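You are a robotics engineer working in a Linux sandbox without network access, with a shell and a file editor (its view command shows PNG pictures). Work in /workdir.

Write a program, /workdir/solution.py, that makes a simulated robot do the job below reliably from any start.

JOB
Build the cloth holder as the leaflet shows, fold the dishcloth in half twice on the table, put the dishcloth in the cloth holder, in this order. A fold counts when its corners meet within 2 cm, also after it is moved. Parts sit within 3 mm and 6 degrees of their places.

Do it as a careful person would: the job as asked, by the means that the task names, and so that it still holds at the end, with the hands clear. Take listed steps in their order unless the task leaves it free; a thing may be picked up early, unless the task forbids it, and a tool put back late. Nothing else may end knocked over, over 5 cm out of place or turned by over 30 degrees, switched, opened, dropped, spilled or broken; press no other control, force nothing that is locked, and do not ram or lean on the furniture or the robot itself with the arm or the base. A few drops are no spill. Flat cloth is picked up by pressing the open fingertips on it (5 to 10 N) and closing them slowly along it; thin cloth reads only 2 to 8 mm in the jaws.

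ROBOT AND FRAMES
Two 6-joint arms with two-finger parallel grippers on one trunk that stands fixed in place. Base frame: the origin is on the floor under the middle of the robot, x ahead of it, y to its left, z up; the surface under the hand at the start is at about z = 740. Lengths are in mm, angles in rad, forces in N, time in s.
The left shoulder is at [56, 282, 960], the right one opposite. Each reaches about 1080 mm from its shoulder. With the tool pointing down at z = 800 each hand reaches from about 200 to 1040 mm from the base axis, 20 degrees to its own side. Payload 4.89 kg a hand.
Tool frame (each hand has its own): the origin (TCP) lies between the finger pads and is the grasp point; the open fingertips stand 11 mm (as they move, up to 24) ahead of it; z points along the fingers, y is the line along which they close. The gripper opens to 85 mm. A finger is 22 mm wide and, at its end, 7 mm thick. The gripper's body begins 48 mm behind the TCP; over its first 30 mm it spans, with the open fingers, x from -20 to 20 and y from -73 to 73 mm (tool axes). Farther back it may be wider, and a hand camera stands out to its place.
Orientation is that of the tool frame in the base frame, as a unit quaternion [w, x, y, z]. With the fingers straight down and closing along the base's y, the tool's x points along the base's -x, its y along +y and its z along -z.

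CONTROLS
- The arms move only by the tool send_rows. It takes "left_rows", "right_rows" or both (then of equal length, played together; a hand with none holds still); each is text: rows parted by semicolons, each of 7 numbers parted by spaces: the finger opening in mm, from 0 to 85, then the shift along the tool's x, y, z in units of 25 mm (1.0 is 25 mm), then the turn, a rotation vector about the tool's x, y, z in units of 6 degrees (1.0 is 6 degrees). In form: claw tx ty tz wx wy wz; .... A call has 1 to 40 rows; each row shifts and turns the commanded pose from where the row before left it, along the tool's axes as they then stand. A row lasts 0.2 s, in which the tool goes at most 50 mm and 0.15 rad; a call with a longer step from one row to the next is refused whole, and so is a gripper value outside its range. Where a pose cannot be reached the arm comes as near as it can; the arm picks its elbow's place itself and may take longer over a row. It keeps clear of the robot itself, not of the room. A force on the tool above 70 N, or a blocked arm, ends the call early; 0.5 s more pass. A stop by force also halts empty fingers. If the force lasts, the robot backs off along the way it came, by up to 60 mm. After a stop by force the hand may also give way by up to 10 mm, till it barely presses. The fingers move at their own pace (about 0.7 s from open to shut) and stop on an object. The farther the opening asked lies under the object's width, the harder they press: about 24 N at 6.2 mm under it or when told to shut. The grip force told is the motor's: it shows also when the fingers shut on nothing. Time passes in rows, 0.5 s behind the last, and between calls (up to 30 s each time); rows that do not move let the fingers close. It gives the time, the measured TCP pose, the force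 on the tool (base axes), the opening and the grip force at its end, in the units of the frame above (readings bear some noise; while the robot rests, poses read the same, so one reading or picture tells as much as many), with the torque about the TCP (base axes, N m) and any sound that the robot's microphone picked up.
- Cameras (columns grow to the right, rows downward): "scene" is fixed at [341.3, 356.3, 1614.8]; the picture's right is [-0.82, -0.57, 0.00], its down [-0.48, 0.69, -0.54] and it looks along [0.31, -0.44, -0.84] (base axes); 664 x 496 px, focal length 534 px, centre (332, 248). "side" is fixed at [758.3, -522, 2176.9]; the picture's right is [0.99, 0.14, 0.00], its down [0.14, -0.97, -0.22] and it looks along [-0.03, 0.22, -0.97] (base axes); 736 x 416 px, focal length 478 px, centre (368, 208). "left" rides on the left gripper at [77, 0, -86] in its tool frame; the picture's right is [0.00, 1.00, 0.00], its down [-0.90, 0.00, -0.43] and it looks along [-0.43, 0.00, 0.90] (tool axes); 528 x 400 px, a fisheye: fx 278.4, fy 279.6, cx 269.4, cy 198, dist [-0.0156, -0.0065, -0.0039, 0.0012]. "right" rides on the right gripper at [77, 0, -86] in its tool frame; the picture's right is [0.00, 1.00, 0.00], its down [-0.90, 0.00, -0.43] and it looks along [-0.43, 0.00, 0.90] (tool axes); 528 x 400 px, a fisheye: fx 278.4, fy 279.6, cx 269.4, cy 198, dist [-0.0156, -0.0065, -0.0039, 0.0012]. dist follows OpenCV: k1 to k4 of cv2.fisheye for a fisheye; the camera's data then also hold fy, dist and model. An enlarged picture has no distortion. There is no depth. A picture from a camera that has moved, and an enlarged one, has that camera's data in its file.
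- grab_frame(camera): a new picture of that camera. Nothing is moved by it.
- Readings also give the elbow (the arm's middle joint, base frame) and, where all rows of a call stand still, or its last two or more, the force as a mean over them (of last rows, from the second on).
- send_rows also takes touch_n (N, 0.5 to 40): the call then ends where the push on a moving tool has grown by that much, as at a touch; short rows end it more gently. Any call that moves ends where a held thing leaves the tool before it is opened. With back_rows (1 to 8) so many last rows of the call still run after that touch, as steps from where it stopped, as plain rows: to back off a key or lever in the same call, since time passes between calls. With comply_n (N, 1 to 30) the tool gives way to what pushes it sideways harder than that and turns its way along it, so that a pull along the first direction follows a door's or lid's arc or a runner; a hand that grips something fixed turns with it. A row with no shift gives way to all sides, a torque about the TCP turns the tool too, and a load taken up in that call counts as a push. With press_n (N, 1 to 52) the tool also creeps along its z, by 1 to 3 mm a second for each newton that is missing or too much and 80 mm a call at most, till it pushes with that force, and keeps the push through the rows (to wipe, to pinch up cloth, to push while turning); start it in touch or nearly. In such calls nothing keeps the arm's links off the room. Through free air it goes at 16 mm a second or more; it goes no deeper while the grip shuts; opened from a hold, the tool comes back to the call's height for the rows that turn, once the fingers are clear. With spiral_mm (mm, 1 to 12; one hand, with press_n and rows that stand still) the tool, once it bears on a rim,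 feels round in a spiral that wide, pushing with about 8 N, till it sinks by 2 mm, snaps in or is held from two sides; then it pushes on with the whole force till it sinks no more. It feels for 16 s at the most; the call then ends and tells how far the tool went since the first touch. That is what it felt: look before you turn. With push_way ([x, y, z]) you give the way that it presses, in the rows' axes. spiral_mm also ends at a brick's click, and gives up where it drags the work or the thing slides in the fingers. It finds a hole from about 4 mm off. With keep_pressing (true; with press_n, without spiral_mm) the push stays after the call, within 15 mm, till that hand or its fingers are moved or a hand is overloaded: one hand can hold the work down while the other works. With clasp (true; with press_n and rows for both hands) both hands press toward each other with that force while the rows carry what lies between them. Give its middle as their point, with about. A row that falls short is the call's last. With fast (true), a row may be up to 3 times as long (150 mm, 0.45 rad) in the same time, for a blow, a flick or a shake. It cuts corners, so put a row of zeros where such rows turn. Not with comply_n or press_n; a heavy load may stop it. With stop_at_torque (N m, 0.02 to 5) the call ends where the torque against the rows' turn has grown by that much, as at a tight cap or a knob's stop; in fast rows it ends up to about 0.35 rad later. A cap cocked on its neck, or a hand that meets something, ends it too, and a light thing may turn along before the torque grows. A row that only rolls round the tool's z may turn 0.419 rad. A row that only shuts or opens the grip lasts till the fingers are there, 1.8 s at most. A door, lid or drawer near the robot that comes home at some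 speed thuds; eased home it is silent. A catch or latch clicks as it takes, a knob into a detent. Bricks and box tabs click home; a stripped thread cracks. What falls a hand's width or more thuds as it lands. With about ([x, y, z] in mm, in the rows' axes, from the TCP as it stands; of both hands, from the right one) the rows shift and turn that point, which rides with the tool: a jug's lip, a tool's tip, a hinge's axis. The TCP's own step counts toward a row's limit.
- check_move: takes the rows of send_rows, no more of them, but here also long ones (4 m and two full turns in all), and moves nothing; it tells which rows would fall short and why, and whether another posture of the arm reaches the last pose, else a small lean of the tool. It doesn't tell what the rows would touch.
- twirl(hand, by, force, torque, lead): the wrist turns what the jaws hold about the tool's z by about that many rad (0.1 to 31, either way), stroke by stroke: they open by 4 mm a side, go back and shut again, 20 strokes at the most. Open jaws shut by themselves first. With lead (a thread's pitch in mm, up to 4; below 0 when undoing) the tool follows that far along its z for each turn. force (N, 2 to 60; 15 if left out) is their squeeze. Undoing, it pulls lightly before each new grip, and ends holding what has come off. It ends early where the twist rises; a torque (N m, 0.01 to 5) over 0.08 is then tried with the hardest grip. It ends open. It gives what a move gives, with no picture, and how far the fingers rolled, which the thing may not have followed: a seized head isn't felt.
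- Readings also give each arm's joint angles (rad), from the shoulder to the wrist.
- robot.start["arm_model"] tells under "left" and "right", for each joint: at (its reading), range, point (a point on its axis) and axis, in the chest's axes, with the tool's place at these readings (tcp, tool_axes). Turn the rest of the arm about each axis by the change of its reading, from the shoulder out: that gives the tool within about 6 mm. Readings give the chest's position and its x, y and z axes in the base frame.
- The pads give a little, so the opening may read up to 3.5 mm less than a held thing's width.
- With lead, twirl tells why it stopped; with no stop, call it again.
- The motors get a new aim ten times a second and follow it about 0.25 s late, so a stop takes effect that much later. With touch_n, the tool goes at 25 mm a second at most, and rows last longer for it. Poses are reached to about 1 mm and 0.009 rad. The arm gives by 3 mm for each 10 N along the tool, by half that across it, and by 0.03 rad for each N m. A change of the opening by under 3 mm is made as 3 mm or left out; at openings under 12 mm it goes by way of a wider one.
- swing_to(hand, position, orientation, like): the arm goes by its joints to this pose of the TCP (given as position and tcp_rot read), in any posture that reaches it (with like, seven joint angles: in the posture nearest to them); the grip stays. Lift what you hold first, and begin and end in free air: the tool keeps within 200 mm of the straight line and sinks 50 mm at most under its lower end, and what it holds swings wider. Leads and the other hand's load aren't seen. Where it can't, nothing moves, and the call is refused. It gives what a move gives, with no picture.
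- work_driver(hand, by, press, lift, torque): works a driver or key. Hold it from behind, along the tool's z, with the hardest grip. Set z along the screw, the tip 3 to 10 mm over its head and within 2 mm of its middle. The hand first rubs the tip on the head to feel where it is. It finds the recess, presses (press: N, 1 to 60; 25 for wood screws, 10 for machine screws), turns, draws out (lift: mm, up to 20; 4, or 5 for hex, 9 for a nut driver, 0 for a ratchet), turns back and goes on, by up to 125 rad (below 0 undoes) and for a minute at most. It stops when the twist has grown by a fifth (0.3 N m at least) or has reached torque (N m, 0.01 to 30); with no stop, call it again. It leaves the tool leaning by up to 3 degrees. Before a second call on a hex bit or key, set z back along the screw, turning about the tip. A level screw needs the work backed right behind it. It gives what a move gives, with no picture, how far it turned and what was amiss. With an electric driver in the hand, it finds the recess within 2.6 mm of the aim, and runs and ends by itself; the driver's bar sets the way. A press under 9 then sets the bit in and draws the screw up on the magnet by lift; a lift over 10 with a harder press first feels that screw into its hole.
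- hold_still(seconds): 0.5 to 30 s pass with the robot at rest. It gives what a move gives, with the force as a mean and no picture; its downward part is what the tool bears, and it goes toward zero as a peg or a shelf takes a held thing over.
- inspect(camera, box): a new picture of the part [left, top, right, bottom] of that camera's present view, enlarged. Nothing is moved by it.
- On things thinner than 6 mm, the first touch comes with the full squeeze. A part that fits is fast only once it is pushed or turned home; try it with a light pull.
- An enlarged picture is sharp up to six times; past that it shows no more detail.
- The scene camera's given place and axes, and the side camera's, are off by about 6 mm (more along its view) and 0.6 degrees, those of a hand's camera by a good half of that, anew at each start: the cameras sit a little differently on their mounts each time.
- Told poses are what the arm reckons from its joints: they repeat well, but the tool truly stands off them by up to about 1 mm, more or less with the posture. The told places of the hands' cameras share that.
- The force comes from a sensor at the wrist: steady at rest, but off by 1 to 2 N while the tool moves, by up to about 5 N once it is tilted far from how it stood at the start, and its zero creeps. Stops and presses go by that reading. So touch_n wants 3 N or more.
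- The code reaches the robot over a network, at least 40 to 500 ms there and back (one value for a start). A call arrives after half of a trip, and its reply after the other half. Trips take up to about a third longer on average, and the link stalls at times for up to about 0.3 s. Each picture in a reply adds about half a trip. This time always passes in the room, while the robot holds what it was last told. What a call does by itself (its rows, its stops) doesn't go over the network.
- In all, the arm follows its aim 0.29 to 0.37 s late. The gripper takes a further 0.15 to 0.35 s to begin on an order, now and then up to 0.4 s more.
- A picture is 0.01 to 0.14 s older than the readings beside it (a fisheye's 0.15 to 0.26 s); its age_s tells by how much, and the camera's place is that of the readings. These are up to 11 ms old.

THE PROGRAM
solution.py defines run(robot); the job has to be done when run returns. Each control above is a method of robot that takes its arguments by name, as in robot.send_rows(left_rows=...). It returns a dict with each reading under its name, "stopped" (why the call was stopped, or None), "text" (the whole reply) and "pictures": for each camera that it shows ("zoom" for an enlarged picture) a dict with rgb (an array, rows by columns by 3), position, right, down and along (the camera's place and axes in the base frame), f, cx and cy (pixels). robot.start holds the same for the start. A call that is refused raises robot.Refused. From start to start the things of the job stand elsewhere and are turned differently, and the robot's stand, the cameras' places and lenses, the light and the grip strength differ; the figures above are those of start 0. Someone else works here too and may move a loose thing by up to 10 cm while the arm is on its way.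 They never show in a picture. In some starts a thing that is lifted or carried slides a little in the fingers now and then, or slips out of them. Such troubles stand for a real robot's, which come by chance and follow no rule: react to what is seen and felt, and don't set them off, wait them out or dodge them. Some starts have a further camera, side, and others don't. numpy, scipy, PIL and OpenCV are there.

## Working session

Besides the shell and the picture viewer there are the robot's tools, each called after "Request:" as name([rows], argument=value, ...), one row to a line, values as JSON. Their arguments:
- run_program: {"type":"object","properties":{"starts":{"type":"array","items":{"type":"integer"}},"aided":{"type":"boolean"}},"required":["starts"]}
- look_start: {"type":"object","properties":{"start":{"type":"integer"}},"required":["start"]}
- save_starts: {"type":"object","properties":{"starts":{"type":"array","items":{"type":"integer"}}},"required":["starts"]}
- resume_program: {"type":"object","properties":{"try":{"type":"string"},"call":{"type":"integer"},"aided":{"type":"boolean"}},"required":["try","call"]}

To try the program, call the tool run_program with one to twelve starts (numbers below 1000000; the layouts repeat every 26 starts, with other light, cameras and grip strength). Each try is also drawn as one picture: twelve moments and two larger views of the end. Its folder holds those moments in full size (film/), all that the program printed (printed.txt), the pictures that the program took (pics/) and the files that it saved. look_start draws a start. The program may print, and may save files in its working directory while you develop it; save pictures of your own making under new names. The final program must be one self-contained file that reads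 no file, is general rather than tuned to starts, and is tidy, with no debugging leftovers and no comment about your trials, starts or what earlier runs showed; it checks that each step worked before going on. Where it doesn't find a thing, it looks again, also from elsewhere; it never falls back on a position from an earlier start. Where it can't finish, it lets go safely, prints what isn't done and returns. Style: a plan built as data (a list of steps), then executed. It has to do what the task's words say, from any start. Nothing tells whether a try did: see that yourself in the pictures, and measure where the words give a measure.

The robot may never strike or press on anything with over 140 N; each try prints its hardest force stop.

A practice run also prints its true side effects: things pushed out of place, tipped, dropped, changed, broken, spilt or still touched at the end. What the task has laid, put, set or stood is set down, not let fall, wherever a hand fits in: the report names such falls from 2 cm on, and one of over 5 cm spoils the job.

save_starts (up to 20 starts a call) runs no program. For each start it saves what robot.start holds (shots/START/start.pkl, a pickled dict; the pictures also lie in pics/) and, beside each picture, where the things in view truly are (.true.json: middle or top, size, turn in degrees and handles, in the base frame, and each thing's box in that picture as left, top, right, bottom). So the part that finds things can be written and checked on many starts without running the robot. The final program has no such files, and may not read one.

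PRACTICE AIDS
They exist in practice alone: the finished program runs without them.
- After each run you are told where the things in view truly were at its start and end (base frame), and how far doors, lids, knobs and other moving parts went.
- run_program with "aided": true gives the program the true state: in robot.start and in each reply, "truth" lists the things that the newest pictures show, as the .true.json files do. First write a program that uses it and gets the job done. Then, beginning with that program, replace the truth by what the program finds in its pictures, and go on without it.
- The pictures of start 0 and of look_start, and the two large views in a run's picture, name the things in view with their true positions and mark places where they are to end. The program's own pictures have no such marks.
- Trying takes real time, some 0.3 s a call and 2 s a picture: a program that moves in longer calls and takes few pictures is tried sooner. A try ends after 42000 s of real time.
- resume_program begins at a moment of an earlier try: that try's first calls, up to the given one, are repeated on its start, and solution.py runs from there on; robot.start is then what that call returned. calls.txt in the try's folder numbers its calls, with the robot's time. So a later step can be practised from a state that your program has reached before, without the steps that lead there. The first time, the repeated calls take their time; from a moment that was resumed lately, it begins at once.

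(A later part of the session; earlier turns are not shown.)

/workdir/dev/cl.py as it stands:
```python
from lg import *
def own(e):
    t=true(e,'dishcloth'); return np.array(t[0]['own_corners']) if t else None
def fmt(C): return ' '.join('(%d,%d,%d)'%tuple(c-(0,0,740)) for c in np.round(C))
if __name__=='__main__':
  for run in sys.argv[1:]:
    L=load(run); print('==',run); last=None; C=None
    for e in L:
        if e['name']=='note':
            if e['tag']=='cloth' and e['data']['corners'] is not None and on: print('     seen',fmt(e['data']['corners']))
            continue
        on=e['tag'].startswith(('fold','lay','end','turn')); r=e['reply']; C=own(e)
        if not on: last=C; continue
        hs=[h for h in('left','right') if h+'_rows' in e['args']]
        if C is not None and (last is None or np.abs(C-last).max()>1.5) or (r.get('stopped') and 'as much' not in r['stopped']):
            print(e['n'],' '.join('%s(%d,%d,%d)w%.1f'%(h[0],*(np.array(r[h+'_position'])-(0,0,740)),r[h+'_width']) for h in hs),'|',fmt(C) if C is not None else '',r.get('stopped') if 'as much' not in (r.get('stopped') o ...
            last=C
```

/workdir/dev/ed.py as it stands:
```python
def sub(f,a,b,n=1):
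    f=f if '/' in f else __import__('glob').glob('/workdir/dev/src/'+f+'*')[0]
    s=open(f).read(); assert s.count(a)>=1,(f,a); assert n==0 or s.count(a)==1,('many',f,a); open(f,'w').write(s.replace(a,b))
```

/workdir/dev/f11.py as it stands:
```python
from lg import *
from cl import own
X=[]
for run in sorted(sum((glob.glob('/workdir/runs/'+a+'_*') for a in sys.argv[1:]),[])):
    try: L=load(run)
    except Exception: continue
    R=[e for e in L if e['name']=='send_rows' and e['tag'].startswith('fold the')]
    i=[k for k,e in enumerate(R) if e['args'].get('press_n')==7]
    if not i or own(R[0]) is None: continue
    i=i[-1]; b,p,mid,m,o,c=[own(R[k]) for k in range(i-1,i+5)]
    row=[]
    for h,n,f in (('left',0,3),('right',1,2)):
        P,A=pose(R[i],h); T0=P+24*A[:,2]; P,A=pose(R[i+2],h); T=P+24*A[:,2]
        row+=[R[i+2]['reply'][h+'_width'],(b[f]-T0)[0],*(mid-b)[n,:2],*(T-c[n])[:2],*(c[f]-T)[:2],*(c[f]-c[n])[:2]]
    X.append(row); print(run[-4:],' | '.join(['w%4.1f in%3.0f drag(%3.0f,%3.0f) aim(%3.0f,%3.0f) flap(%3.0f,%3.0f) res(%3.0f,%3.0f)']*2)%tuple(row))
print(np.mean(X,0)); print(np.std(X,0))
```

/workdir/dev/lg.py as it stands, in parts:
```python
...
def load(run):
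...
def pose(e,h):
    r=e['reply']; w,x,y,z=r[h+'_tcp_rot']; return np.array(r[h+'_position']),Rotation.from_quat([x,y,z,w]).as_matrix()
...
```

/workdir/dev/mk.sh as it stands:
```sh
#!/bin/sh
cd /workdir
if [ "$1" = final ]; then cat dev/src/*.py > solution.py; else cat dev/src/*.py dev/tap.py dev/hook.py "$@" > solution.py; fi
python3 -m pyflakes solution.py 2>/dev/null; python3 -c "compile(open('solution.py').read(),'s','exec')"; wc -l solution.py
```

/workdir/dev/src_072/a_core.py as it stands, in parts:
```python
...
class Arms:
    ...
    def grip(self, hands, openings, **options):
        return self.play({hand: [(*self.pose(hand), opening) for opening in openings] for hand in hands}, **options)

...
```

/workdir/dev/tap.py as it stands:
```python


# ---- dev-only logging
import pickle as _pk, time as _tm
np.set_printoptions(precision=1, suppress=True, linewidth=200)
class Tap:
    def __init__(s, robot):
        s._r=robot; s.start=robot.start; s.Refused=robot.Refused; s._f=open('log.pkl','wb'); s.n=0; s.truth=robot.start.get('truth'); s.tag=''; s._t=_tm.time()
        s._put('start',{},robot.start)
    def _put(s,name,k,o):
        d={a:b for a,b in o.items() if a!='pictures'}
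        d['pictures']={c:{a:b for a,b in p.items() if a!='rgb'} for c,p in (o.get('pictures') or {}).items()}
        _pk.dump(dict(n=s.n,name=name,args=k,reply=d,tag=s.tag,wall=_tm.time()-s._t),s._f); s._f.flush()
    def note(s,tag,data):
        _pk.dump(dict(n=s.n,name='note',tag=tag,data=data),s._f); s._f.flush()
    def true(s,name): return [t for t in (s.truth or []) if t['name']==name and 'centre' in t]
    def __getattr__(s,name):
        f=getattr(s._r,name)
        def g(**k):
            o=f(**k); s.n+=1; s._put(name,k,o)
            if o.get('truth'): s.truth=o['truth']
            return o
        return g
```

Request:
run_program(starts=[1004,1007,1011,1005,1010,1001,1131,1020], aided=true)

```text
start 1004: the program ran to its end; ended at 330 s after 125 calls; force stops 0; side effects: none; picture: runs/075_start1004/film.png
truly, at the start (base frame, mm): cloth holder middle [649.0, 183.0, 754.0], turned -103.0 degrees; corner post middle [555.0, -355.0, 784.0], turned -90.0 degrees; corner post middle [615.0, -355.0, 784.0], turned -90.0 degrees; corner post middle [675.0, -355.0, 784.0], turned -90.0 degrees; corner post middle [735.0, -355.0, 784.0], turned -90.0 degrees; holder rail middle [604.0, -611.0, 754.0], turned -11.0 degrees; holder rail middle [591.0, -457.0, 757.0], turned 89.0 degrees; holder rail middle [645.0, -415.0, 757.0], turned -90.0 degrees; dishcloth middle [656.0, -131.0, 743.0], its own corners [[501.0, 27.0, 743.0], [498.0, -275.0, 745.0], [802.0, -283.0, 743.0], [804.0, 19.0, 743.0]], 100% lying open; table top [845.0, -140.0, 740.0], turned 90.0 degrees; cloth holder top [649.0, 183.0, 754.0], turned -103.0 degrees; rail board middle [645.0, -440.0, 750.0], turned -90.0 degrees; red t-shirt middle [745.0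, 566.0, 742.0], its own corners (two of the hem, then the upper outer ends) [[578.0, 335.0, 742.0], [911.0, 335.0, 742.0], [997.0, 681.0, 743.0], [493.0, 681.0, 743.0]], the middle of its top edge [745.0, 769.0, 742.0], 100% lying open; cloth holder leaflet middle [1001.0, -161.0, 873.0], turned -78.0 degrees
truly, at the end (base frame, mm): cloth holder middle [680.0, 195.0, 754.0], turned -93.0 degrees; corner post middle [555.0, -355.0, 784.0], turned -90.0 degrees; corner post middle [615.0, -355.0, 784.0], turned -90.0 degrees; corner post middle [675.0, -355.0, 784.0], turned -90.0 degrees; corner post middle [735.0, -355.0, 784.0], turned -90.0 degrees; holder rail middle [604.0, -611.0, 754.0], turned -11.0 degrees; holder rail middle [591.0, -457.0, 757.0], turned 89.0 degrees; holder rail middle [645.0, -415.0, 757.0], turned -90.0 degrees; dishcloth middle [676.0, 185.0, 771.0], its own corners [[593.0, 135.0, 757.0], [598.0, 135.0, 774.0], [585.0, 135.0, 767.0], [588.0, 137.0, 762.0]], 25% lying open; table top [845.0, -140.0, 740.0], turned 90.0 degrees; cloth holder top [680.0, 195.0, 754.0], turned -93.0 degrees; rail board middle [645.0, -440.0, 750.0], turned -90.0 degrees; red t-shirt middle [745.0, 566.0, 742.0], its own corners (two of the hem, then the upper outer ends) [[578.0, 335.0, 742.0], [911.0, 335.0, 742.0], [997.0, 681.0, 743.0], [493.0, 681.0, 743.0]], the middle of its top edge [745.0, 769.0, 742.0], 100% lying open
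wall 786

start 1007: the program ran to its end; ended at 358 s after 149 calls; force stops 0; side effects: none; picture: runs/075_start1007/film.png
truly, at the start (base frame, mm): cloth holder middle [827.0, 192.0, 754.0], turned -56.0 degrees; corner post middle [687.0, -307.0, 784.0], turned -95.0 degrees; corner post middle [747.0, -313.0, 784.0], turned -95.0 degrees; corner post middle [807.0, -318.0, 784.0], turned -95.0 degrees; corner post middle [867.0, -323.0, 784.0], turned -95.0 degrees; holder rail middle [729.0, -557.0, 753.0], turned -123.0 degrees; holder rail middle [767.0, -430.0, 757.0], turned -95.0 degrees; holder rail middle [647.0, -262.0, 756.0], turned 2.0 degrees; dishcloth middle [805.0, -80.0, 745.0], its own corners [[657.0, 80.0, 743.0], [655.0, -219.0, 759.0], [952.0, -231.0, 743.0], [947.0, 72.0, 743.0]], 100% lying open; table top [995.0, -90.0, 740.0], turned 90.0 degrees; cloth holder top [827.0, 192.0, 754.0], turned -56.0 degrees; rail board middle [770.0, -400.0, 750.0], turned -95.0 degrees
truly, at the end (base frame, mm): cloth holder middle [763.0, 237.0, 754.0], turned -87.0 degrees; corner post middle [687.0, -307.0, 784.0], turned -95.0 degrees; corner post middle [747.0, -313.0, 784.0], turned -95.0 degrees; corner post middle [807.0, -318.0, 784.0], turned -95.0 degrees; corner post middle [867.0, -323.0, 784.0], turned -95.0 degrees; holder rail middle [729.0, -557.0, 753.0], turned -123.0 degrees; holder rail middle [767.0, -430.0, 757.0], turned -95.0 degrees; holder rail middle [625.0, -269.0, 753.0], turned 44.0 degrees; dishcloth middle [768.0, 231.0, 771.0], its own corners [[701.0, 163.0, 757.0], [699.0, 170.0, 774.0], [687.0, 167.0, 766.0], [688.0, 167.0, 760.0]], 25% lying open; table top [995.0, -90.0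, 740.0], turned 90.0 degrees; cloth holder top [763.0, 237.0, 754.0], turned -87.0 degrees
wall 1070

start 1011: the program ran to its end; ended at 414 s after 143 calls; force stops 0; side effects: none; picture: runs/075_start1011/film.png
truly, at the start (base frame, mm): cloth holder middle [680.0, 167.0, 754.0], turned -72.0 degrees; corner post middle [555.0, -255.0, 784.0], turned -90.0 degrees; corner post middle [615.0, -255.0, 784.0], turned -90.0 degrees; corner post middle [675.0, -255.0, 784.0], turned -90.0 degrees; corner post middle [735.0, -255.0, 784.0], turned -90.0 degrees; holder rail middle [584.0, -484.0, 747.0], turned -89.0 degrees; holder rail middle [645.0, -370.0, 757.0], turned -90.0 degrees; holder rail middle [645.0, -315.0, 757.0], turned -90.0 degrees; dishcloth middle [656.0, -30.0, 748.0], its own corners [[508.0, 126.0, 743.0], [498.0, -170.0, 745.0], [800.0, -181.0, 743.0], [799.0, 114.0, 775.0]], 100% lying open; table top [845.0, -40.0, 740.0], turned 90.0 degrees; cloth holder top [680.0, 167.0, 754.0], turned -72.0 degrees; rail board middle [645.0, -340.0, 750.0], turned -90.0 degrees
truly, at the end (base frame, mm): cloth holder middle [679.0, 288.0, 754.0], turned -93.0 degrees; corner post middle [555.0, -255.0, 784.0], turned -90.0 degrees; corner post middle [615.0, -255.0, 784.0], turned -90.0 degrees; corner post middle [675.0, -255.0, 784.0], turned -90.0 degrees; corner post middle [735.0, -255.0, 784.0], turned -90.0 degrees; holder rail middle [584.0, -484.0, 747.0], turned -89.0 degrees; holder rail middle [645.0, -370.0, 757.0], turned -90.0 degrees; holder rail middle [645.0, -315.0, 757.0], turned -90.0 degrees; dishcloth middle [681.0, 279.0, 771.0], its own corners [[603.0, 227.0, 757.0], [603.0, 227.0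, 774.0], [592.0, 227.0, 767.0], [595.0, 227.0, 762.0]], 25% lying open; table top [845.0, -40.0, 740.0], turned 90.0 degrees; cloth holder top [679.0, 288.0, 754.0], turned -93.0 degrees; red t-shirt middle [745.0, 666.0, 742.0], its own corners (two of the hem, then the upper outer ends) [[578.0, 435.0, 742.0], [911.0, 435.0, 742.0], [997.0, 781.0, 743.0], [493.0, 781.0, 743.0]], the middle of its top edge [745.0, 869.0, 742.0], 100% lying open
wall 1018

start 1005: the program ran to its end; ended at 322 s after 141 calls; force stops 0; side effects: none; picture: runs/075_start1005/film.png
truly, at the start (base frame, mm): cloth holder middle [869.0, 203.0, 754.0], turned -94.0 degrees; corner post middle [712.0, -346.0, 784.0], turned -95.0 degrees; corner post middle [772.0, -352.0, 784.0], turned -95.0 degrees; corner post middle [832.0, -357.0, 784.0], turned -95.0 degrees; corner post middle [891.0, -362.0, 784.0], turned -95.0 degrees; holder rail middle [737.0, -608.0, 753.0], turned -140.0 degrees; holder rail middle [792.0, -469.0, 757.0], turned -95.0 degrees; holder rail middle [796.0, -414.0, 757.0], turned -95.0 degrees; dishcloth middle [806.0, -131.0, 743.0], its own corners [[651.0, 27.0, 743.0], [648.0, -275.0, 745.0], [952.0, -283.0, 743.0], [954.0, 19.0, 743.0]], 100% lying open; table top [995.0, -140.0, 740.0], turned 90.0 degrees; cloth holder top [869.0, 203.0, 754.0], turned -94.0 degrees; rail board middle [794.0, -439.0, 750.0], turned -95.0 degrees
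truly, at the end (base frame, mm): cloth holder middle [751.0, 190.0, 754.0], turned -89.0 degrees; corner post middle [712.0, -346.0, 784.0], turned -95.0 degrees; corner post middle [772.0, -352.0, 784.0], turned -95.0 degrees; corner post middle [832.0, -357.0, 784.0], turned -95.0 degrees; corner post middle [891.0, -362.0, 784.0], turned -95.0 degrees; holder rail middle [737.0, -608.0, 753.0], turned -140.0 degrees; holder rail middle [792.0, -469.0, 757.0], turned -95.0 degrees; holder rail middle [796.0, -414.0, 757.0], turned -95.0 degrees; dishcloth middle [753.0, 184.0, 771.0], its own corners [[685.0, 119.0, 757.0], [678.0, 126.0, 773.0], [671.0, 120.0, 766.0], [672.0, 123.0, 761.0]], 25% lying open; table top [995.0, -140.0, 740.0], turned 90.0 degrees; cloth holder top [751.0, 190.0, 754.0], turned -89.0 degrees
wall 807

start 1010: the program ran to its end; ended at 299 s after 129 calls; force stops 0; side effects: none; picture: runs/075_start1010/film.png
truly, at the start (base frame, mm): cloth holder middle [775.0, 301.0, 754.0], turned -87.0 degrees; corner post middle [705.0, -255.0, 784.0], turned -90.0 degrees; corner post middle [765.0, -255.0, 784.0], turned -90.0 degrees; corner post middle [825.0, -255.0, 784.0], turned -90.0 degrees; corner post middle [885.0, -255.0, 784.0], turned -90.0 degrees; holder rail middle [743.0, -509.0, 754.0], turned 173.0 degrees; holder rail middle [795.0, -370.0, 757.0], turned -90.0 degrees; holder rail middle [795.0, -315.0, 757.0], turned -90.0 degrees; dishcloth middle [806.0, -31.0, 743.0], its own corners [[651.0, 127.0, 743.0], [648.0, -175.0, 745.0], [952.0, -183.0, 743.0], [954.0, 119.0, 743.0]], 100% lying open; table top [995.0, -40.0, 740.0], turned 90.0 degrees; cloth holder top [775.0, 301.0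, 754.0], turned -87.0 degrees; rail board middle [795.0, -340.0, 750.0], turned -90.0 degrees
truly, at the end (base frame, mm): cloth holder middle [774.0, 288.0, 754.0], turned -90.0 degrees; corner post middle [705.0, -255.0, 784.0], turned -90.0 degrees; corner post middle [765.0, -255.0, 784.0], turned -90.0 degrees; corner post middle [825.0, -255.0, 784.0], turned -90.0 degrees; corner post middle [885.0, -255.0, 784.0], turned -90.0 degrees; holder rail middle [743.0, -509.0, 754.0], turned 173.0 degrees; holder rail middle [795.0, -370.0, 757.0], turned -90.0 degrees; holder rail middle [795.0, -315.0, 757.0], turned -90.0 degrees; dishcloth middle [774.0, 283.0, 771.0], its own corners [[701.0, 223.0, 757.0], [702.0, 222.0, 774.0], [690.0, 220.0, 767.0], [693.0, 222.0, 762.0]], 26% lying open; table top [995.0, -40.0, 740.0], turned 90.0 degrees; cloth holder top [774.0, 288.0, 754.0], turned -90.0 degrees
wall 718

start 1001: the program ran to its end; ended at 386 s after 160 calls; force stops 0; side effects: none; picture: runs/075_start1001/film.png
truly, at the start (base frame, mm): cloth holder middle [835.0, 134.0, 754.0], turned -100.0 degrees; corner post middle [705.0, -305.0, 784.0], turned -90.0 degrees; corner post middle [765.0, -305.0, 784.0], turned -90.0 degrees; corner post middle [825.0, -305.0, 784.0], turned -90.0 degrees; corner post middle [885.0, -305.0, 784.0], turned -90.0 degrees; holder rail middle [783.0, -560.0, 747.0], turned 80.0 degrees; holder rail middle [728.0, -423.0, 757.0], turned -100.0 degrees; holder rail middle [795.0, -365.0, 757.0], turned -90.0 degrees; dishcloth middle [806.0, -80.0, 748.0], its own corners [[669.0, 80.0, 743.0], [649.0, -222.0, 745.0], [953.0, -230.0, 743.0], [953.0, 61.0, 756.0]], 100% lying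 open; table top [995.0, -90.0, 740.0], turned 90.0 degrees; cloth holder top [835.0, 134.0, 754.0], turned -100.0 degrees; rail board middle [795.0, -390.0, 750.0], turned -90.0 degrees; red t-shirt middle [895.0, 616.0, 742.0], its own corners (two of the hem, then the upper outer ends) [[728.0, 385.0, 742.0], [1061.0, 385.0, 742.0], [1147.0, 731.0, 743.0], [643.0, 731.0, 743.0]], the middle of its top edge [895.0, 819.0, 742.0], 100% lying open
truly, at the end (base frame, mm): cloth holder middle [753.0, 225.0, 754.0], turned -90.0 degrees; corner post middle [705.0, -305.0, 784.0], turned -90.0 degrees; corner post middle [765.0, -305.0, 784.0], turned -90.0 degrees; corner post middle [825.0, -305.0, 784.0], turned -90.0 degrees; corner post middle [885.0, -305.0, 784.0], turned -90.0 degrees; holder rail middle [783.0, -560.0, 747.0], turned 80.0 degrees; holder rail middle [728.0, -423.0, 757.0], turned -100.0 degrees; holder rail middle [795.0, -365.0, 757.0], turned -90.0 degrees; dishcloth middle [755.0, 215.0, 771.0], its own corners [[684.0, 158.0, 757.0], [680.0, 159.0, 775.0], [670.0, 155.0, 767.0], [675.0, 156.0, 762.0]], 26% lying open; table top [995.0, -90.0, 740.0], turned 90.0 degrees; cloth holder top [753.0, 225.0, 754.0], turned -90.0 degrees
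calibrate the right camera: the views of the base do not agree
wall 910

start 1131: the program ran to its end; ended at 346 s after 146 calls; force stops 0; side effects: none; picture: runs/075_start1131/film.png
truly, at the start (base frame, mm): cloth holder middle [835.0, 134.0, 754.0], turned -100.0 degrees; corner post middle [705.0, -305.0, 784.0], turned -90.0 degrees; corner post middle [765.0, -305.0, 784.0], turned -90.0 degrees; corner post middle [825.0, -305.0, 784.0], turned -90.0 degrees; corner post middle [885.0, -305.0, 784.0], turned -90.0 degrees; holder rail middle [783.0, -560.0, 747.0], turned 80.0 degrees; holder rail middle [728.0, -423.0, 757.0], turned -100.0 degrees; holder rail middle [795.0, -365.0, 757.0], turned -90.0 degrees; dishcloth middle [806.0, -80.0, 748.0], its own corners [[669.0, 80.0, 743.0], [649.0, -222.0, 745.0], [953.0, -230.0, 743.0], [953.0, 61.0, 756.0]], 100% lying open; table top [995.0, -90.0, 740.0], turned 90.0 degrees; cloth holder top [835.0, 134.0, 754.0], turned -100.0 degrees; rail board middle [795.0, -390.0, 750.0], turned -90.0 degrees
truly, at the end (base frame, mm): cloth holder middle [756.0, 230.0, 754.0], turned -90.0 degrees; corner post middle [705.0, -305.0, 784.0], turned -90.0 degrees; corner post middle [765.0, -305.0, 784.0], turned -90.0 degrees; corner post middle [825.0, -305.0, 784.0], turned -90.0 degrees; corner post middle [885.0, -305.0, 784.0], turned -90.0 degrees; holder rail middle [783.0, -560.0, 747.0], turned 80.0 degrees; holder rail middle [728.0, -423.0, 757.0], turned -100.0 degrees; holder rail middle [795.0, -365.0, 757.0], turned -90.0 degrees; dishcloth middle [755.0, 224.0, 769.0], its own corners [[685.0, 150.0, 757.0], [682.0, 168.0, 776.0], [680.0, 154.0, 769.0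], [672.0, 152.0, 763.0]], 26% lying open; table top [995.0, -90.0, 740.0], turned 90.0 degrees; cloth holder top [756.0, 230.0, 754.0], turned -90.0 degrees
wall 933

start 1020: the program ran to its end; ended at 440 s after 159 calls; force stops 0; side effects: none; picture: runs/075_start1020/film.png
truly, at the start (base frame, mm): cloth holder middle [657.0, 115.0, 754.0], turned -79.0 degrees; corner post middle [530.0, -304.0, 784.0], turned -91.0 degrees; corner post middle [590.0, -304.0, 784.0], turned -91.0 degrees; corner post middle [650.0, -305.0, 784.0], turned -91.0 degrees; corner post middle [710.0, -306.0, 784.0], turned -91.0 degrees; holder rail middle [559.0, -481.0, 757.0], turned 84.0 degrees; holder rail middle [618.0, -420.0, 757.0], turned -91.0 degrees; holder rail middle [619.0, -365.0, 757.0], turned -91.0 degrees; dishcloth middle [656.0, -80.0, 749.0], its own corners [[505.0, 72.0, 743.0], [497.0, -220.0, 745.0], [801.0, -231.0, 743.0], [803.0, 63.0, 770.0]], 100% lying open; table top [845.0, -90.0, 740.0], turned 90.0 degrees; cloth holder top [657.0, 115.0, 754.0], turned -79.0 degrees; rail board middle [619.0, -390.0, 750.0], turned -91.0 degrees
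truly, at the end (base frame, mm): cloth holder middle [676.0, 236.0, 754.0], turned -91.0 degrees; corner post middle [530.0, -304.0, 784.0], turned -91.0 degrees; corner post middle [590.0, -304.0, 784.0], turned -91.0 degrees; corner post middle [650.0, -305.0, 784.0], turned -91.0 degrees; corner post middle [710.0, -306.0, 784.0], turned -91.0 degrees; holder rail middle [559.0, -481.0, 757.0], turned 84.0 degrees; holder rail middle [618.0, -420.0, 757.0], turned -91.0 degrees; holder rail middle [619.0, -365.0, 757.0], turned -91.0 degrees; dishcloth middle [674.0, 232.0, 771.0], its own corners [[598.0, 173.0, 757.0], [600.0, 174.0, 774.0], [587.0, 176.0, 768.0], [589.0, 175.0, 762.0]], 25% lying open; table top [845.0, -90.0, 740.0], turned 90.0 degrees; cloth holder top [676.0, 236.0, 754.0], turned -91.0 degrees; red t-shirt middle [745.0, 616.0, 742.0], its own corners (two of the hem, then the upper outer ends) [[578.0, 385.0, 742.0], [911.0, 385.0, 742.0], [997.0, 731.0, 743.0], [493.0, 731.0, 743.0]], the middle of its top edge [745.0, 819.0, 742.0], 100% lying open; rail board middle [619.0, -390.0, 750.0], turned -91.0 degrees
wall 1123
```

```bash
cd /workdir/dev && python3 f11.py 075; python3 f12.py 075 | cut -c1-220
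```

```text
1001 w 5.6 in 13 drag( 20,  2) aim( 31,-23) flap(-30, 25) res(  1,  2) | w 4.5 in 15 drag( 19,  2) aim( 50, 39) flap(-56,-27) res( -6, 12)
1004 w 3.9 in 14 drag( 18,  2) aim( 30,-23) flap(-28, 23) res(  2,  0) | w 3.9 in 15 drag( 19,  2) aim( 49, 40) flap(-55,-30) res( -6, 10)
1005 w 4.0 in 17 drag( 12, -1) aim( 34,-24) flap(-30, 27) res(  4,  3) | w 6.0 in 10 drag( 26, -1) aim( 49, 38) flap(-57,-26) res( -8, 12)
1007 w 6.1 in 14 drag( 17,  0) aim( 34,-21) flap(-30, 25) res(  4,  4) | w 4.0 in 12 drag( 18, -4) aim( 49, 38) flap(-57,-27) res( -8, 11)
1010 w 4.5 in 12 drag( 16,  0) aim( 30,-23) flap(-30, 23) res(  0,  0) | w 6.1 in 14 drag( 22,  1) aim( 51, 39) flap(-57,-27) res( -6, 12)
1011 w 5.5 in 12 drag( 20,  2) aim( 32,-23) flap(-30, 24) res(  2,  1) | w 4.1 in 13 drag( 20,  2) aim( 50, 40) flap(-53,-28) res( -3, 12)
1020 w 5.5 in 12 drag( 21,  4) aim( 33,-22) flap(-30, 24) res(  3,  2) | w 6.1 in 14 drag( 18,  3) aim( 49, 39) flap(-50,-29) res( -1, 10)
1131 w 5.6 in 12 drag( 20,  3) aim( 32,-24) flap(-31, 27) res(  1,  3) | w 5.6 in 16 drag( 18,  2) aim( 50, 41) flap(-60,-28) res(-10, 13)
[  5.1  13.1  18.    1.5  32.2 -22.8 -30.1  24.7   2.1   1.9   5.   13.7  20.    0.9  49.6  39.3 -55.6 -27.8  -6.   11.5]
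[0.8 1.6 2.8 1.6 1.5 0.7 0.7 1.3 1.4 1.4 0.9 1.8 2.6 2.1 0.7 1.  2.7 1.2 2.7 1. ]
turn -1.0
075t1001 L(  1,  2) R( -6, 12) | b(  2, -0) 3( -2, -0) t(  8,  9) | b(  3, -1) 3( -2,  0) t(  7, 10) | b(  3, -1) 3( -3,  0) t(  7,  9) | b(  9,  2) 3( -5, -1) t(  5,  3) max 13 13 13 14
075t1004 L(  2,  0) R( -6, 10) | b( -0, -1) 3(  1, -2) t( 13,  6) | b(  1, -2) 3(  0, -1) t( 13,  6) | b(  2, -2) 3( -1, -1) t( 11,  5) | b(  5, -2) 3( -3, -2) t( 10, -2) max 15 15 13 13
075t1005 L(  4,  3) R( -8, 12) | b(  2, -4) 3( -0, -2) t(  7,  8) | b(  4, -5) 3(  0, -1) t(  8,  9) | b(  4, -5) 3(  0, -1) t(  8,  8) | b( 13, -4) 3( -1, -3) t(  6,  3) max 13 15 14 14
075t1007 L(  4,  4) R( -8, 11) | b(  4, -2) 3( -4,  4) t( 10, 10) | b(  5, -3) 3( -3,  4) t( 12, 11) | b(  5, -5) 3( -3,  3) t( 11,  9) | b( 13, -4) 3( -1,  0) t( 11,  3) max 15 17 15 15
075t1010 L(  0,  0) R( -6, 12) | b( -0,  1) 3( -1, -2) t(  9,  6) | b(  1,  0) 3( -1, -1) t( 10,  7) | b(  1, -1) 3( -2, -1) t(  9,  6) | b(  8,  1) 3( -3, -2) t(  9,  0) max 13 14 13 12
075t1011 L(  2,  1) R( -3, 12) | b(  1, -1) 3( -0, -0) t( 10,  7) | b(  3, -3) 3( -1,  0) t( 10,  7) | b(  3, -3) 3( -1,  1) t( 10,  7) | b(  8,  0) 3( -3,  0) t(  8,  0) max 12 13 13 11
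075t1020 L(  3,  2) R( -1, 10) | b(  2, -3) 3( -1,  1) t( 12,  5) | b(  3, -3) 3( -1,  1) t( 12,  5) | b(  3, -4) 3( -2,  1) t( 11,  3) | b(  9, -2) 3( -2,  1) t( 11, -1) max 14 14 13 13
075t1131 L(  1,  3) R(-10, 13) | b(  3, -0) 3(  7,  4) t(  9, 18) | b(  4, -1) 3(  7,  4) t(  8, 20) | b(  5, -1) 3(  7,  4) t(  9, 19) | b( 13, -2) 3(  8,  2) t( 10, 16) max 20 22 21 19
mean     L(  2,  2) R( -6, 12) | b(  2, -1) 3(  0,  0) t( 10,  9) | b(  3, -2) 3( -0,  1) t( 10,  9) | b(  3, -3) 3( -1,  1) t( 10,  8) | b( 10, -1) 3( -1, -1) t(  9,  3) max 14 15 14 14
sd       L(  1,  1) R(  3,  1) | b(  1,  2) 3(  3,  2) t(  2,  4) | b(  1,  1) 3(  3,  2) t(  2,  4) | b(  1,  2) 3(  3,  2) t(  1,  4) | b(  3,  2) 3(  4,  2) t(  2,  5) max  2  3  3  2
```

```bash
cd /workdir/dev && cat > f14.py <<'E'
from lg import *
from cl import own
X=[]
for run in sorted(sum((glob.glob('/workdir/runs/'+a+'_*') for a in sys.argv[1:]),[])):
    try: L=load(run)
    except Exception: continue
    R=[e for e in L if e['name']=='send_rows' and e['tag'].startswith('fold it in')]
    K=[(k,h) for k,e in enumerate(R) for h in('left','right') if h+'_rows' in e['args'] and e['args'][h+'_rows'].startswith('35.0')]
    if not K or own(R[0]) is None: continue
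    i,h=K[-1]
    j=[k for k in range(i,len(R)) if R[k]['args'].get(h+'_rows','').startswith('15.0')][0]
    s=[e['data']['corners'] for e in L if e['name']=='note' and e['tag']=='cloth' and e['n']<R[i]['n']][-1]
    b,g,m,c=own(R[i-4]),own(R[i]),own(R[j-1]),own(R[j+1])
    P,A=pose(R[i],h); T0=P+24*A[:,2]; P,A=pose(R[j-1],h); T=P+24*A[:,2]
    # own corners: 0,3 are one end, 1,2 the other
    near=(0,3) if b[0,0]<b[1,0] else (1,2); far=(1,2) if near==(0,3) else (0,3)
    tw=np.degrees(np.arctan2(*(s[3]-s[0])[1::-1]))
    row=[R[i]['reply'][h+'_width'],R[j-1]['reply'][h+'_width'],R[i]['reply'][h+'_finger_force'],tw,*(s[0]-b[near[1]])[:2],*(s[3]-b[far[1]])[:2],*(b[near[0]]-T0)[:2],*(g[near[0]]-T0),*(c-b)[far[1],:2],*(m[near[0]]-T)[:2],*(c[near[0]]-T)[:2],*(c[near[0]]-c[far[1]])[:2]]
    X.append(row); print(run[-13:-10],run[-4:],h[0],'w%4.1f %4.1f F%2.0f tw%4.1f seeN(%3.0f,%3.0f) seeF(%3.0f,%3.0f) pre(%3.0f,%3.0f) grip(%3.0f,%3.0f,%3.0f) drag(%3.0f,%3.0f) held(%3.0f,%3.0f) flap(%3.0f,%3.0f) res(%3.0f,%3.0f)'%tuple(row))
X=np.array(X); print(X.mean(0)); print(X.std(0))
print(np.round(np.corrcoef(X.T)[-2:]*10))
E
python3 f14.py 070 072 075
```

```text
070 1004 l w 4.5  4.5 F39 tw 4.8 seeN( -1,  0) seeF( -2,  1) pre(-25, 70) grip(-25, 65, -5) drag(  1,  1) held(  6, 63) flap( 17, 57) res( -8,-23)
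070 1007 r w 4.5  4.5 F40 tw 4.9 seeN( -2,  1) seeF(  0,  4) pre(-26, 73) grip(-25, 69,  1) drag(  0,  1) held(  6, 62) flap(  9, 74) res(-13, -1)
070 1011 l w 4.8  4.3 F33 tw 6.8 seeN( -0,  1) seeF(  5,  2) pre(-28, 74) grip(-27, 69, -5) drag(  0,  1) held(  5, 65) flap(  4, 75) res( -8, -4)
070 1012 r w 4.8  4.8 F24 tw 5.4 seeN(  0, -0) seeF(  2, -1) pre(-29, 70) grip(-28, 65, -4) drag(  0,  1) held(  7, 64) flap( 12, 72) res( -7,-10)
070 1013 r w 4.4  4.4 F26 tw 5.4 seeN( -2,  5) seeF(  2,  4) pre(-30, 71) grip(-29, 66, -3) drag(  2,  1) held(  7, 58) flap( 18, 56) res( -4,-21)
070 1014 r w 4.3  4.1 F42 tw 8.0 seeN( -2,  5) seeF(  3,  1) pre(-32, 71) grip(-31, 65, -4) drag(  1,  1) held( -2, 55) flap(  7, 73) res( -5, -8)
070 1016 l w 5.2  4.8 F21 tw 5.0 seeN( -1,  1) seeF(  2,  6) pre(-28, 73) grip(-27, 68, -2) drag(  0,  2) held(  4, 64) flap( 10, 74) res(-10,  0)
070 1017 l w 4.8  4.3 F35 tw 5.0 seeN( -1,  4) seeF(  3, -1) pre(-32, 70) grip(-30, 66,  1) drag(  0,  1) held( 10, 63) flap( 13, 72) res( -6, -8)
070 1018 l w 4.8  4.8 F26 tw 5.3 seeN( -2,  3) seeF(  3,  3) pre(-32, 68) grip(-29, 63,  1) drag(  0,  1) held(  9, 63) flap( 12, 72) res( -7, -5)
070 1019 l w 4.6  4.6 F32 tw 5.6 seeN( -2,  3) seeF(  0, -0) pre(-27, 71) grip(-26, 67, -4) drag(  0,  1) held(  6, 60) flap( 11, 72) res( -9, -9)
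070 1020 l w 4.9  4.3 F40 tw 4.5 seeN( -1,  3) seeF(  3,  2) pre(-28, 75) grip(-27, 70, -4) drag( -1,  2) held(  5, 60) flap( 11, 75) res( -9, -3)
070 1022 l w 4.4  4.4 F33 tw 5.6 seeN( -1,  4) seeF(  2,  4) pre(-29, 69) grip(-27, 64, -0) drag( -1,  1) held( 10, 63) flap( 11, 71) res( -7, -6)
072 1040 r w 4.8  4.8 F21 tw 5.4 seeN( -2,  2) seeF(  1,  2) pre(-29, 68) grip(-27, 64, -0) drag( -1,  1) held(  9, 63) flap( 11, 71) res( -9, -7)
072 1041 l w 4.8  4.8 F22 tw 4.7 seeN( -2,  1) seeF(  0,  3) pre(-28, 65) grip(-26, 61,  0) drag( -1,  1) held( 11, 61) flap( 15, 68) res( -8,-10)
072 1045 l w 4.3  4.3 F31 tw 5.3 seeN( -2,  2) seeF(  3,  1) pre(-33, 66) grip(-30, 60,  2) drag( -1,  2) held( 11, 62) flap( 17, 69) res( -1,-10)
072 1046 l w 4.7  4.3 F30 tw 5.9 seeN(  1,  2) seeF(  0,  1) pre(-32, 72) grip(-31, 67, -3) drag( -1,  1) held(  6, 59) flap( 13, 72) res( -6, -8)
072 1047 l w 4.7  4.7 F24 tw 5.5 seeN( -1,  2) seeF(  0,  1) pre(-34, 68) grip(-31, 64,  2) drag( -1,  1) held( 10, 64) flap( 14, 72) res( -5, -9)
072 1051 l w 4.3  4.3 F42 tw 5.1 seeN(  2,  2) seeF(  3,  0) pre(-34, 65) grip(-31, 58,  1) drag( -1,  1) held( 12, 61) flap( 19, 69) res(  0,-12)
072 1052 r w 4.7  4.4 F36 tw 5.2 seeN( -1,  2) seeF(  1,  1) pre(-31, 70) grip(-29, 66, -0) drag(  0,  1) held( 10, 63) flap( 13, 71) res( -8, -9)
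072 1054 l w 4.8  4.8 F21 tw 5.4 seeN( -1,  3) seeF(  2,  2) pre(-32, 64) grip(-29, 59,  1) drag(  0,  1) held( 11, 61) flap( 15, 69) res( -5, -9)
072 1058 l w 4.4  4.4 F41 tw 5.5 seeN( -2,  1) seeF(  2,  3) pre(-29, 70) grip(-27, 66, -1) drag(  0,  1) held(  5, 63) flap( 10, 72) res( -9, -5)
072 1061 l w 4.4  4.4 F43 tw 5.1 seeN( -1,  1) seeF(  2,  1) pre(-30, 72) grip(-29, 68, -2) drag( -1,  1) held(  1, 64) flap( 11, 75) res( -8, -4)
072 1063 l w 5.2  4.8 F23 tw 6.4 seeN( -0,  1) seeF(  8,  4) pre(-36, 72) grip(-34, 65, -3) drag(  2,  1) held(  5, 59) flap( 12, 72) res(  0, -5)
072 1064 r w 4.4  4.4 F43 tw 5.5 seeN( -0,  3) seeF(  3,  1) pre(-35, 67) grip(-32, 61,  2) drag(  0,  2) held( 11, 63) flap( 17, 71) res( -2,-10)
075 1001 r w 4.9  4.5 F29 tw 4.6 seeN( -1,  0) seeF(  2,  0) pre(-31, 67) grip(-29, 61, -0) drag(  0,  1) held( 10, 62) flap( 15, 70) res( -8, -9)
075 1004 l w 4.5  4.5 F39 tw 4.8 seeN( -2,  0) seeF( -1,  3) pre(-30, 69) grip(-28, 64, -1) drag(  0,  1) held( 10, 64) flap( 13, 72) res(-13, -5)
075 1005 r w 4.3  4.3 F30 tw 5.6 seeN( -1, -0) seeF(  0,  1) pre(-31, 67) grip(-29, 61,  0) drag( -1,  1) held(  9, 63) flap( 15, 71) res( -7, -8)
075 1007 r w 4.5  4.5 F39 tw 4.9 seeN( -1,  2) seeF(  2,  3) pre(-27, 64) grip(-23, 60,  4) drag(  0,  2) held( 13, 60) flap( 13, 67) res(-10,-10)
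075 1010 r w 5.1  4.8 F24 tw 6.3 seeN( -1,  2) seeF(  3,  3) pre(-31, 68) grip(-29, 61, -1) drag(  0,  1) held(  7, 63) flap(  9, 70) res( -9, -7)
075 1011 l w 4.3  4.3 F34 tw 4.7 seeN( -2,  1) seeF(  1,  1) pre(-30, 69) grip(-28, 65,  0) drag( -1,  1) held( 11, 64) flap( 14, 71) res(-10, -7)
075 1020 l w 4.1  4.3 F40 tw 4.2 seeN(  0,  1) seeF(  4,  0) pre(-28, 72) grip(-27, 68, -4) drag(  1, -2) held(  5, 60) flap( 13, 70) res(-11, -5)
075 1131 r w 4.8  4.8 F27 tw 4.9 seeN( -0,  2) seeF(  1, -2) pre(-32, 62) grip(-29, 57,  2) drag(  0,  1) held(  7, 57) flap( 15, 65) res( -9,-18)
[  4.6   4.5  32.1   5.4  -0.9   1.8   1.9   1.7 -30.2  69.1 -28.4  64.2  -1.   -0.1   1.1   7.8  61.8  12.8  70.3  -7.2  -8.3]
[0.3 0.2 7.3 0.7 0.9 1.3 1.8 1.7 2.6 3.  2.2 3.3 2.4 0.8 0.7 3.1 2.3 3.  4.2 3.2 4.9]
[[-0. -1. -1.  4.  4.  3.  5. -1. -8. -2. -8. -4.  1.  1.  2.  1. -2.  4. -2. 10. -3.]
 [ 2. -0.  1.  1. -1. -1.  3.  4.  1.  5.  1.  5. -0. -3. -0. -2.  3. -6.  9. -3. 10.]]
```

```bash
cd /workdir/dev && python3 - <<'E'
from ed import sub
sub('e_','(33, -23, 17)','(32, -24, 17)')
sub('e_','(52, 39, 17)','(56, 39, 17)')
sub('e_','(-38, -73, 9)','(-38, -71, 9)')
E
./mk.sh final; sed -n '/^def swing_along/,/^def second_fold/p' ../solution.py; awk 'length>120' ../solution.py
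```

```text
1540 solution.py
def swing_along(arms, arcs, legs):
    """Carries held cloth along some legs of the hands' arcs, and all the way back if a hand loses it."""
    arrived = arms.play(arms.tracks({hand: way[legs] for hand, way in arcs.items()}, 15))
    for hand, way in arcs.items():
        if not arrived or not holds_cloth(arms, hand):
            reached = np.argmin([np.linalg.norm(arms.position(hand) - position) for position, _ in way])
            arms.follow({each: arcs[each][reached::-1] for each in arcs}, step=15)
            raise Trouble('the dishcloth slipped from the fingers')


def swing_over(bench, ends, end_axes, near_corners=()):
    """Swings held cloth over until the fingertips stand at their ends; these move with the near corners given."""
    arms, arcs = bench.arms, {}
    for hand, end in ends.items():
        position, axes = arms.pose(hand)
        start = position + tip_ahead(0) * axes[:, 2]
        twist = Rotation.from_matrix(axes.T @ end_axes).as_rotvec()
        arcs[hand] = [by_tips(start + (end - start) * (1 - np.cos(a)) / 2 + 85 * np.sin(a) * UP,
                              axes @ turn(twist * a / np.pi)) for a in np.linspace(0, np.pi, 11)[1:]]
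    swing_along(arms, arcs, slice(8))
    for index, (hand, corner) in enumerate(zip(ends, near_corners)):
        drift = follow_corner(arms.snap(hand), corner, index) - corner
        ends[hand] += drift
        arcs[hand][8:] = [(position + drift, axes) for position, axes in arcs[hand][8:]]
    swing_along(arms, arcs, slice(8, None))
    bench.folds += 1
    bench.cloth.middle += at_height(end - start, 0) / 4


def check_fold(bench):
    """Corners that miss each other make a side of the top layer longer or shorter."""
    locate_cloth(bench)
    if (np.abs(bench.cloth.sides - FOLDED_SIDES[bench.folds]) > SIDE_PLAY[bench.folds]).any():
        raise Trouble('the corners of the dishcloth do not meet')


def first_fold(bench):
    """Folds the far half of the cloth onto the near half, a corner in each hand, and sweeps the corners flat."""
    if bench.folds == 0:
        spread_cloth(bench)
        far_right, far_left = bench.cloth.corners[2:]
        yaw = bench.cloth.yaw
        frame = turn(yaw * UP)
        pinch(bench, {'left': far_left + frame @ (-16, -24, 0), 'right': far_right + frame @ (-17, 24, 0)},
              yaw + np.pi / 2)
        near = bench.cloth.corners[:2] + frame @ PINCH_DRAG
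        ends = {'left': near[0] + frame @ (32, -24, 17), 'right': near[1] + frame @ (56, 39, 17)}
        swing_over(bench, ends, pointing_down(yaw + np.pi / 2, 0.6, yaw), near)
        bench.arms.grip(HANDS, [15, 30, 30])
        sweeping = pointing_down(yaw + np.pi / 2, 0.35, yaw)
        bench.arms.follow({hand: [by_tips(end + frame @ shift, sweeping) for shift in ((-55, 0, 12), (-58, 0, 60))]
                           for hand, end in ends.items()}, step=10)
    check_fold(bench)


def second_fold(bench):
```

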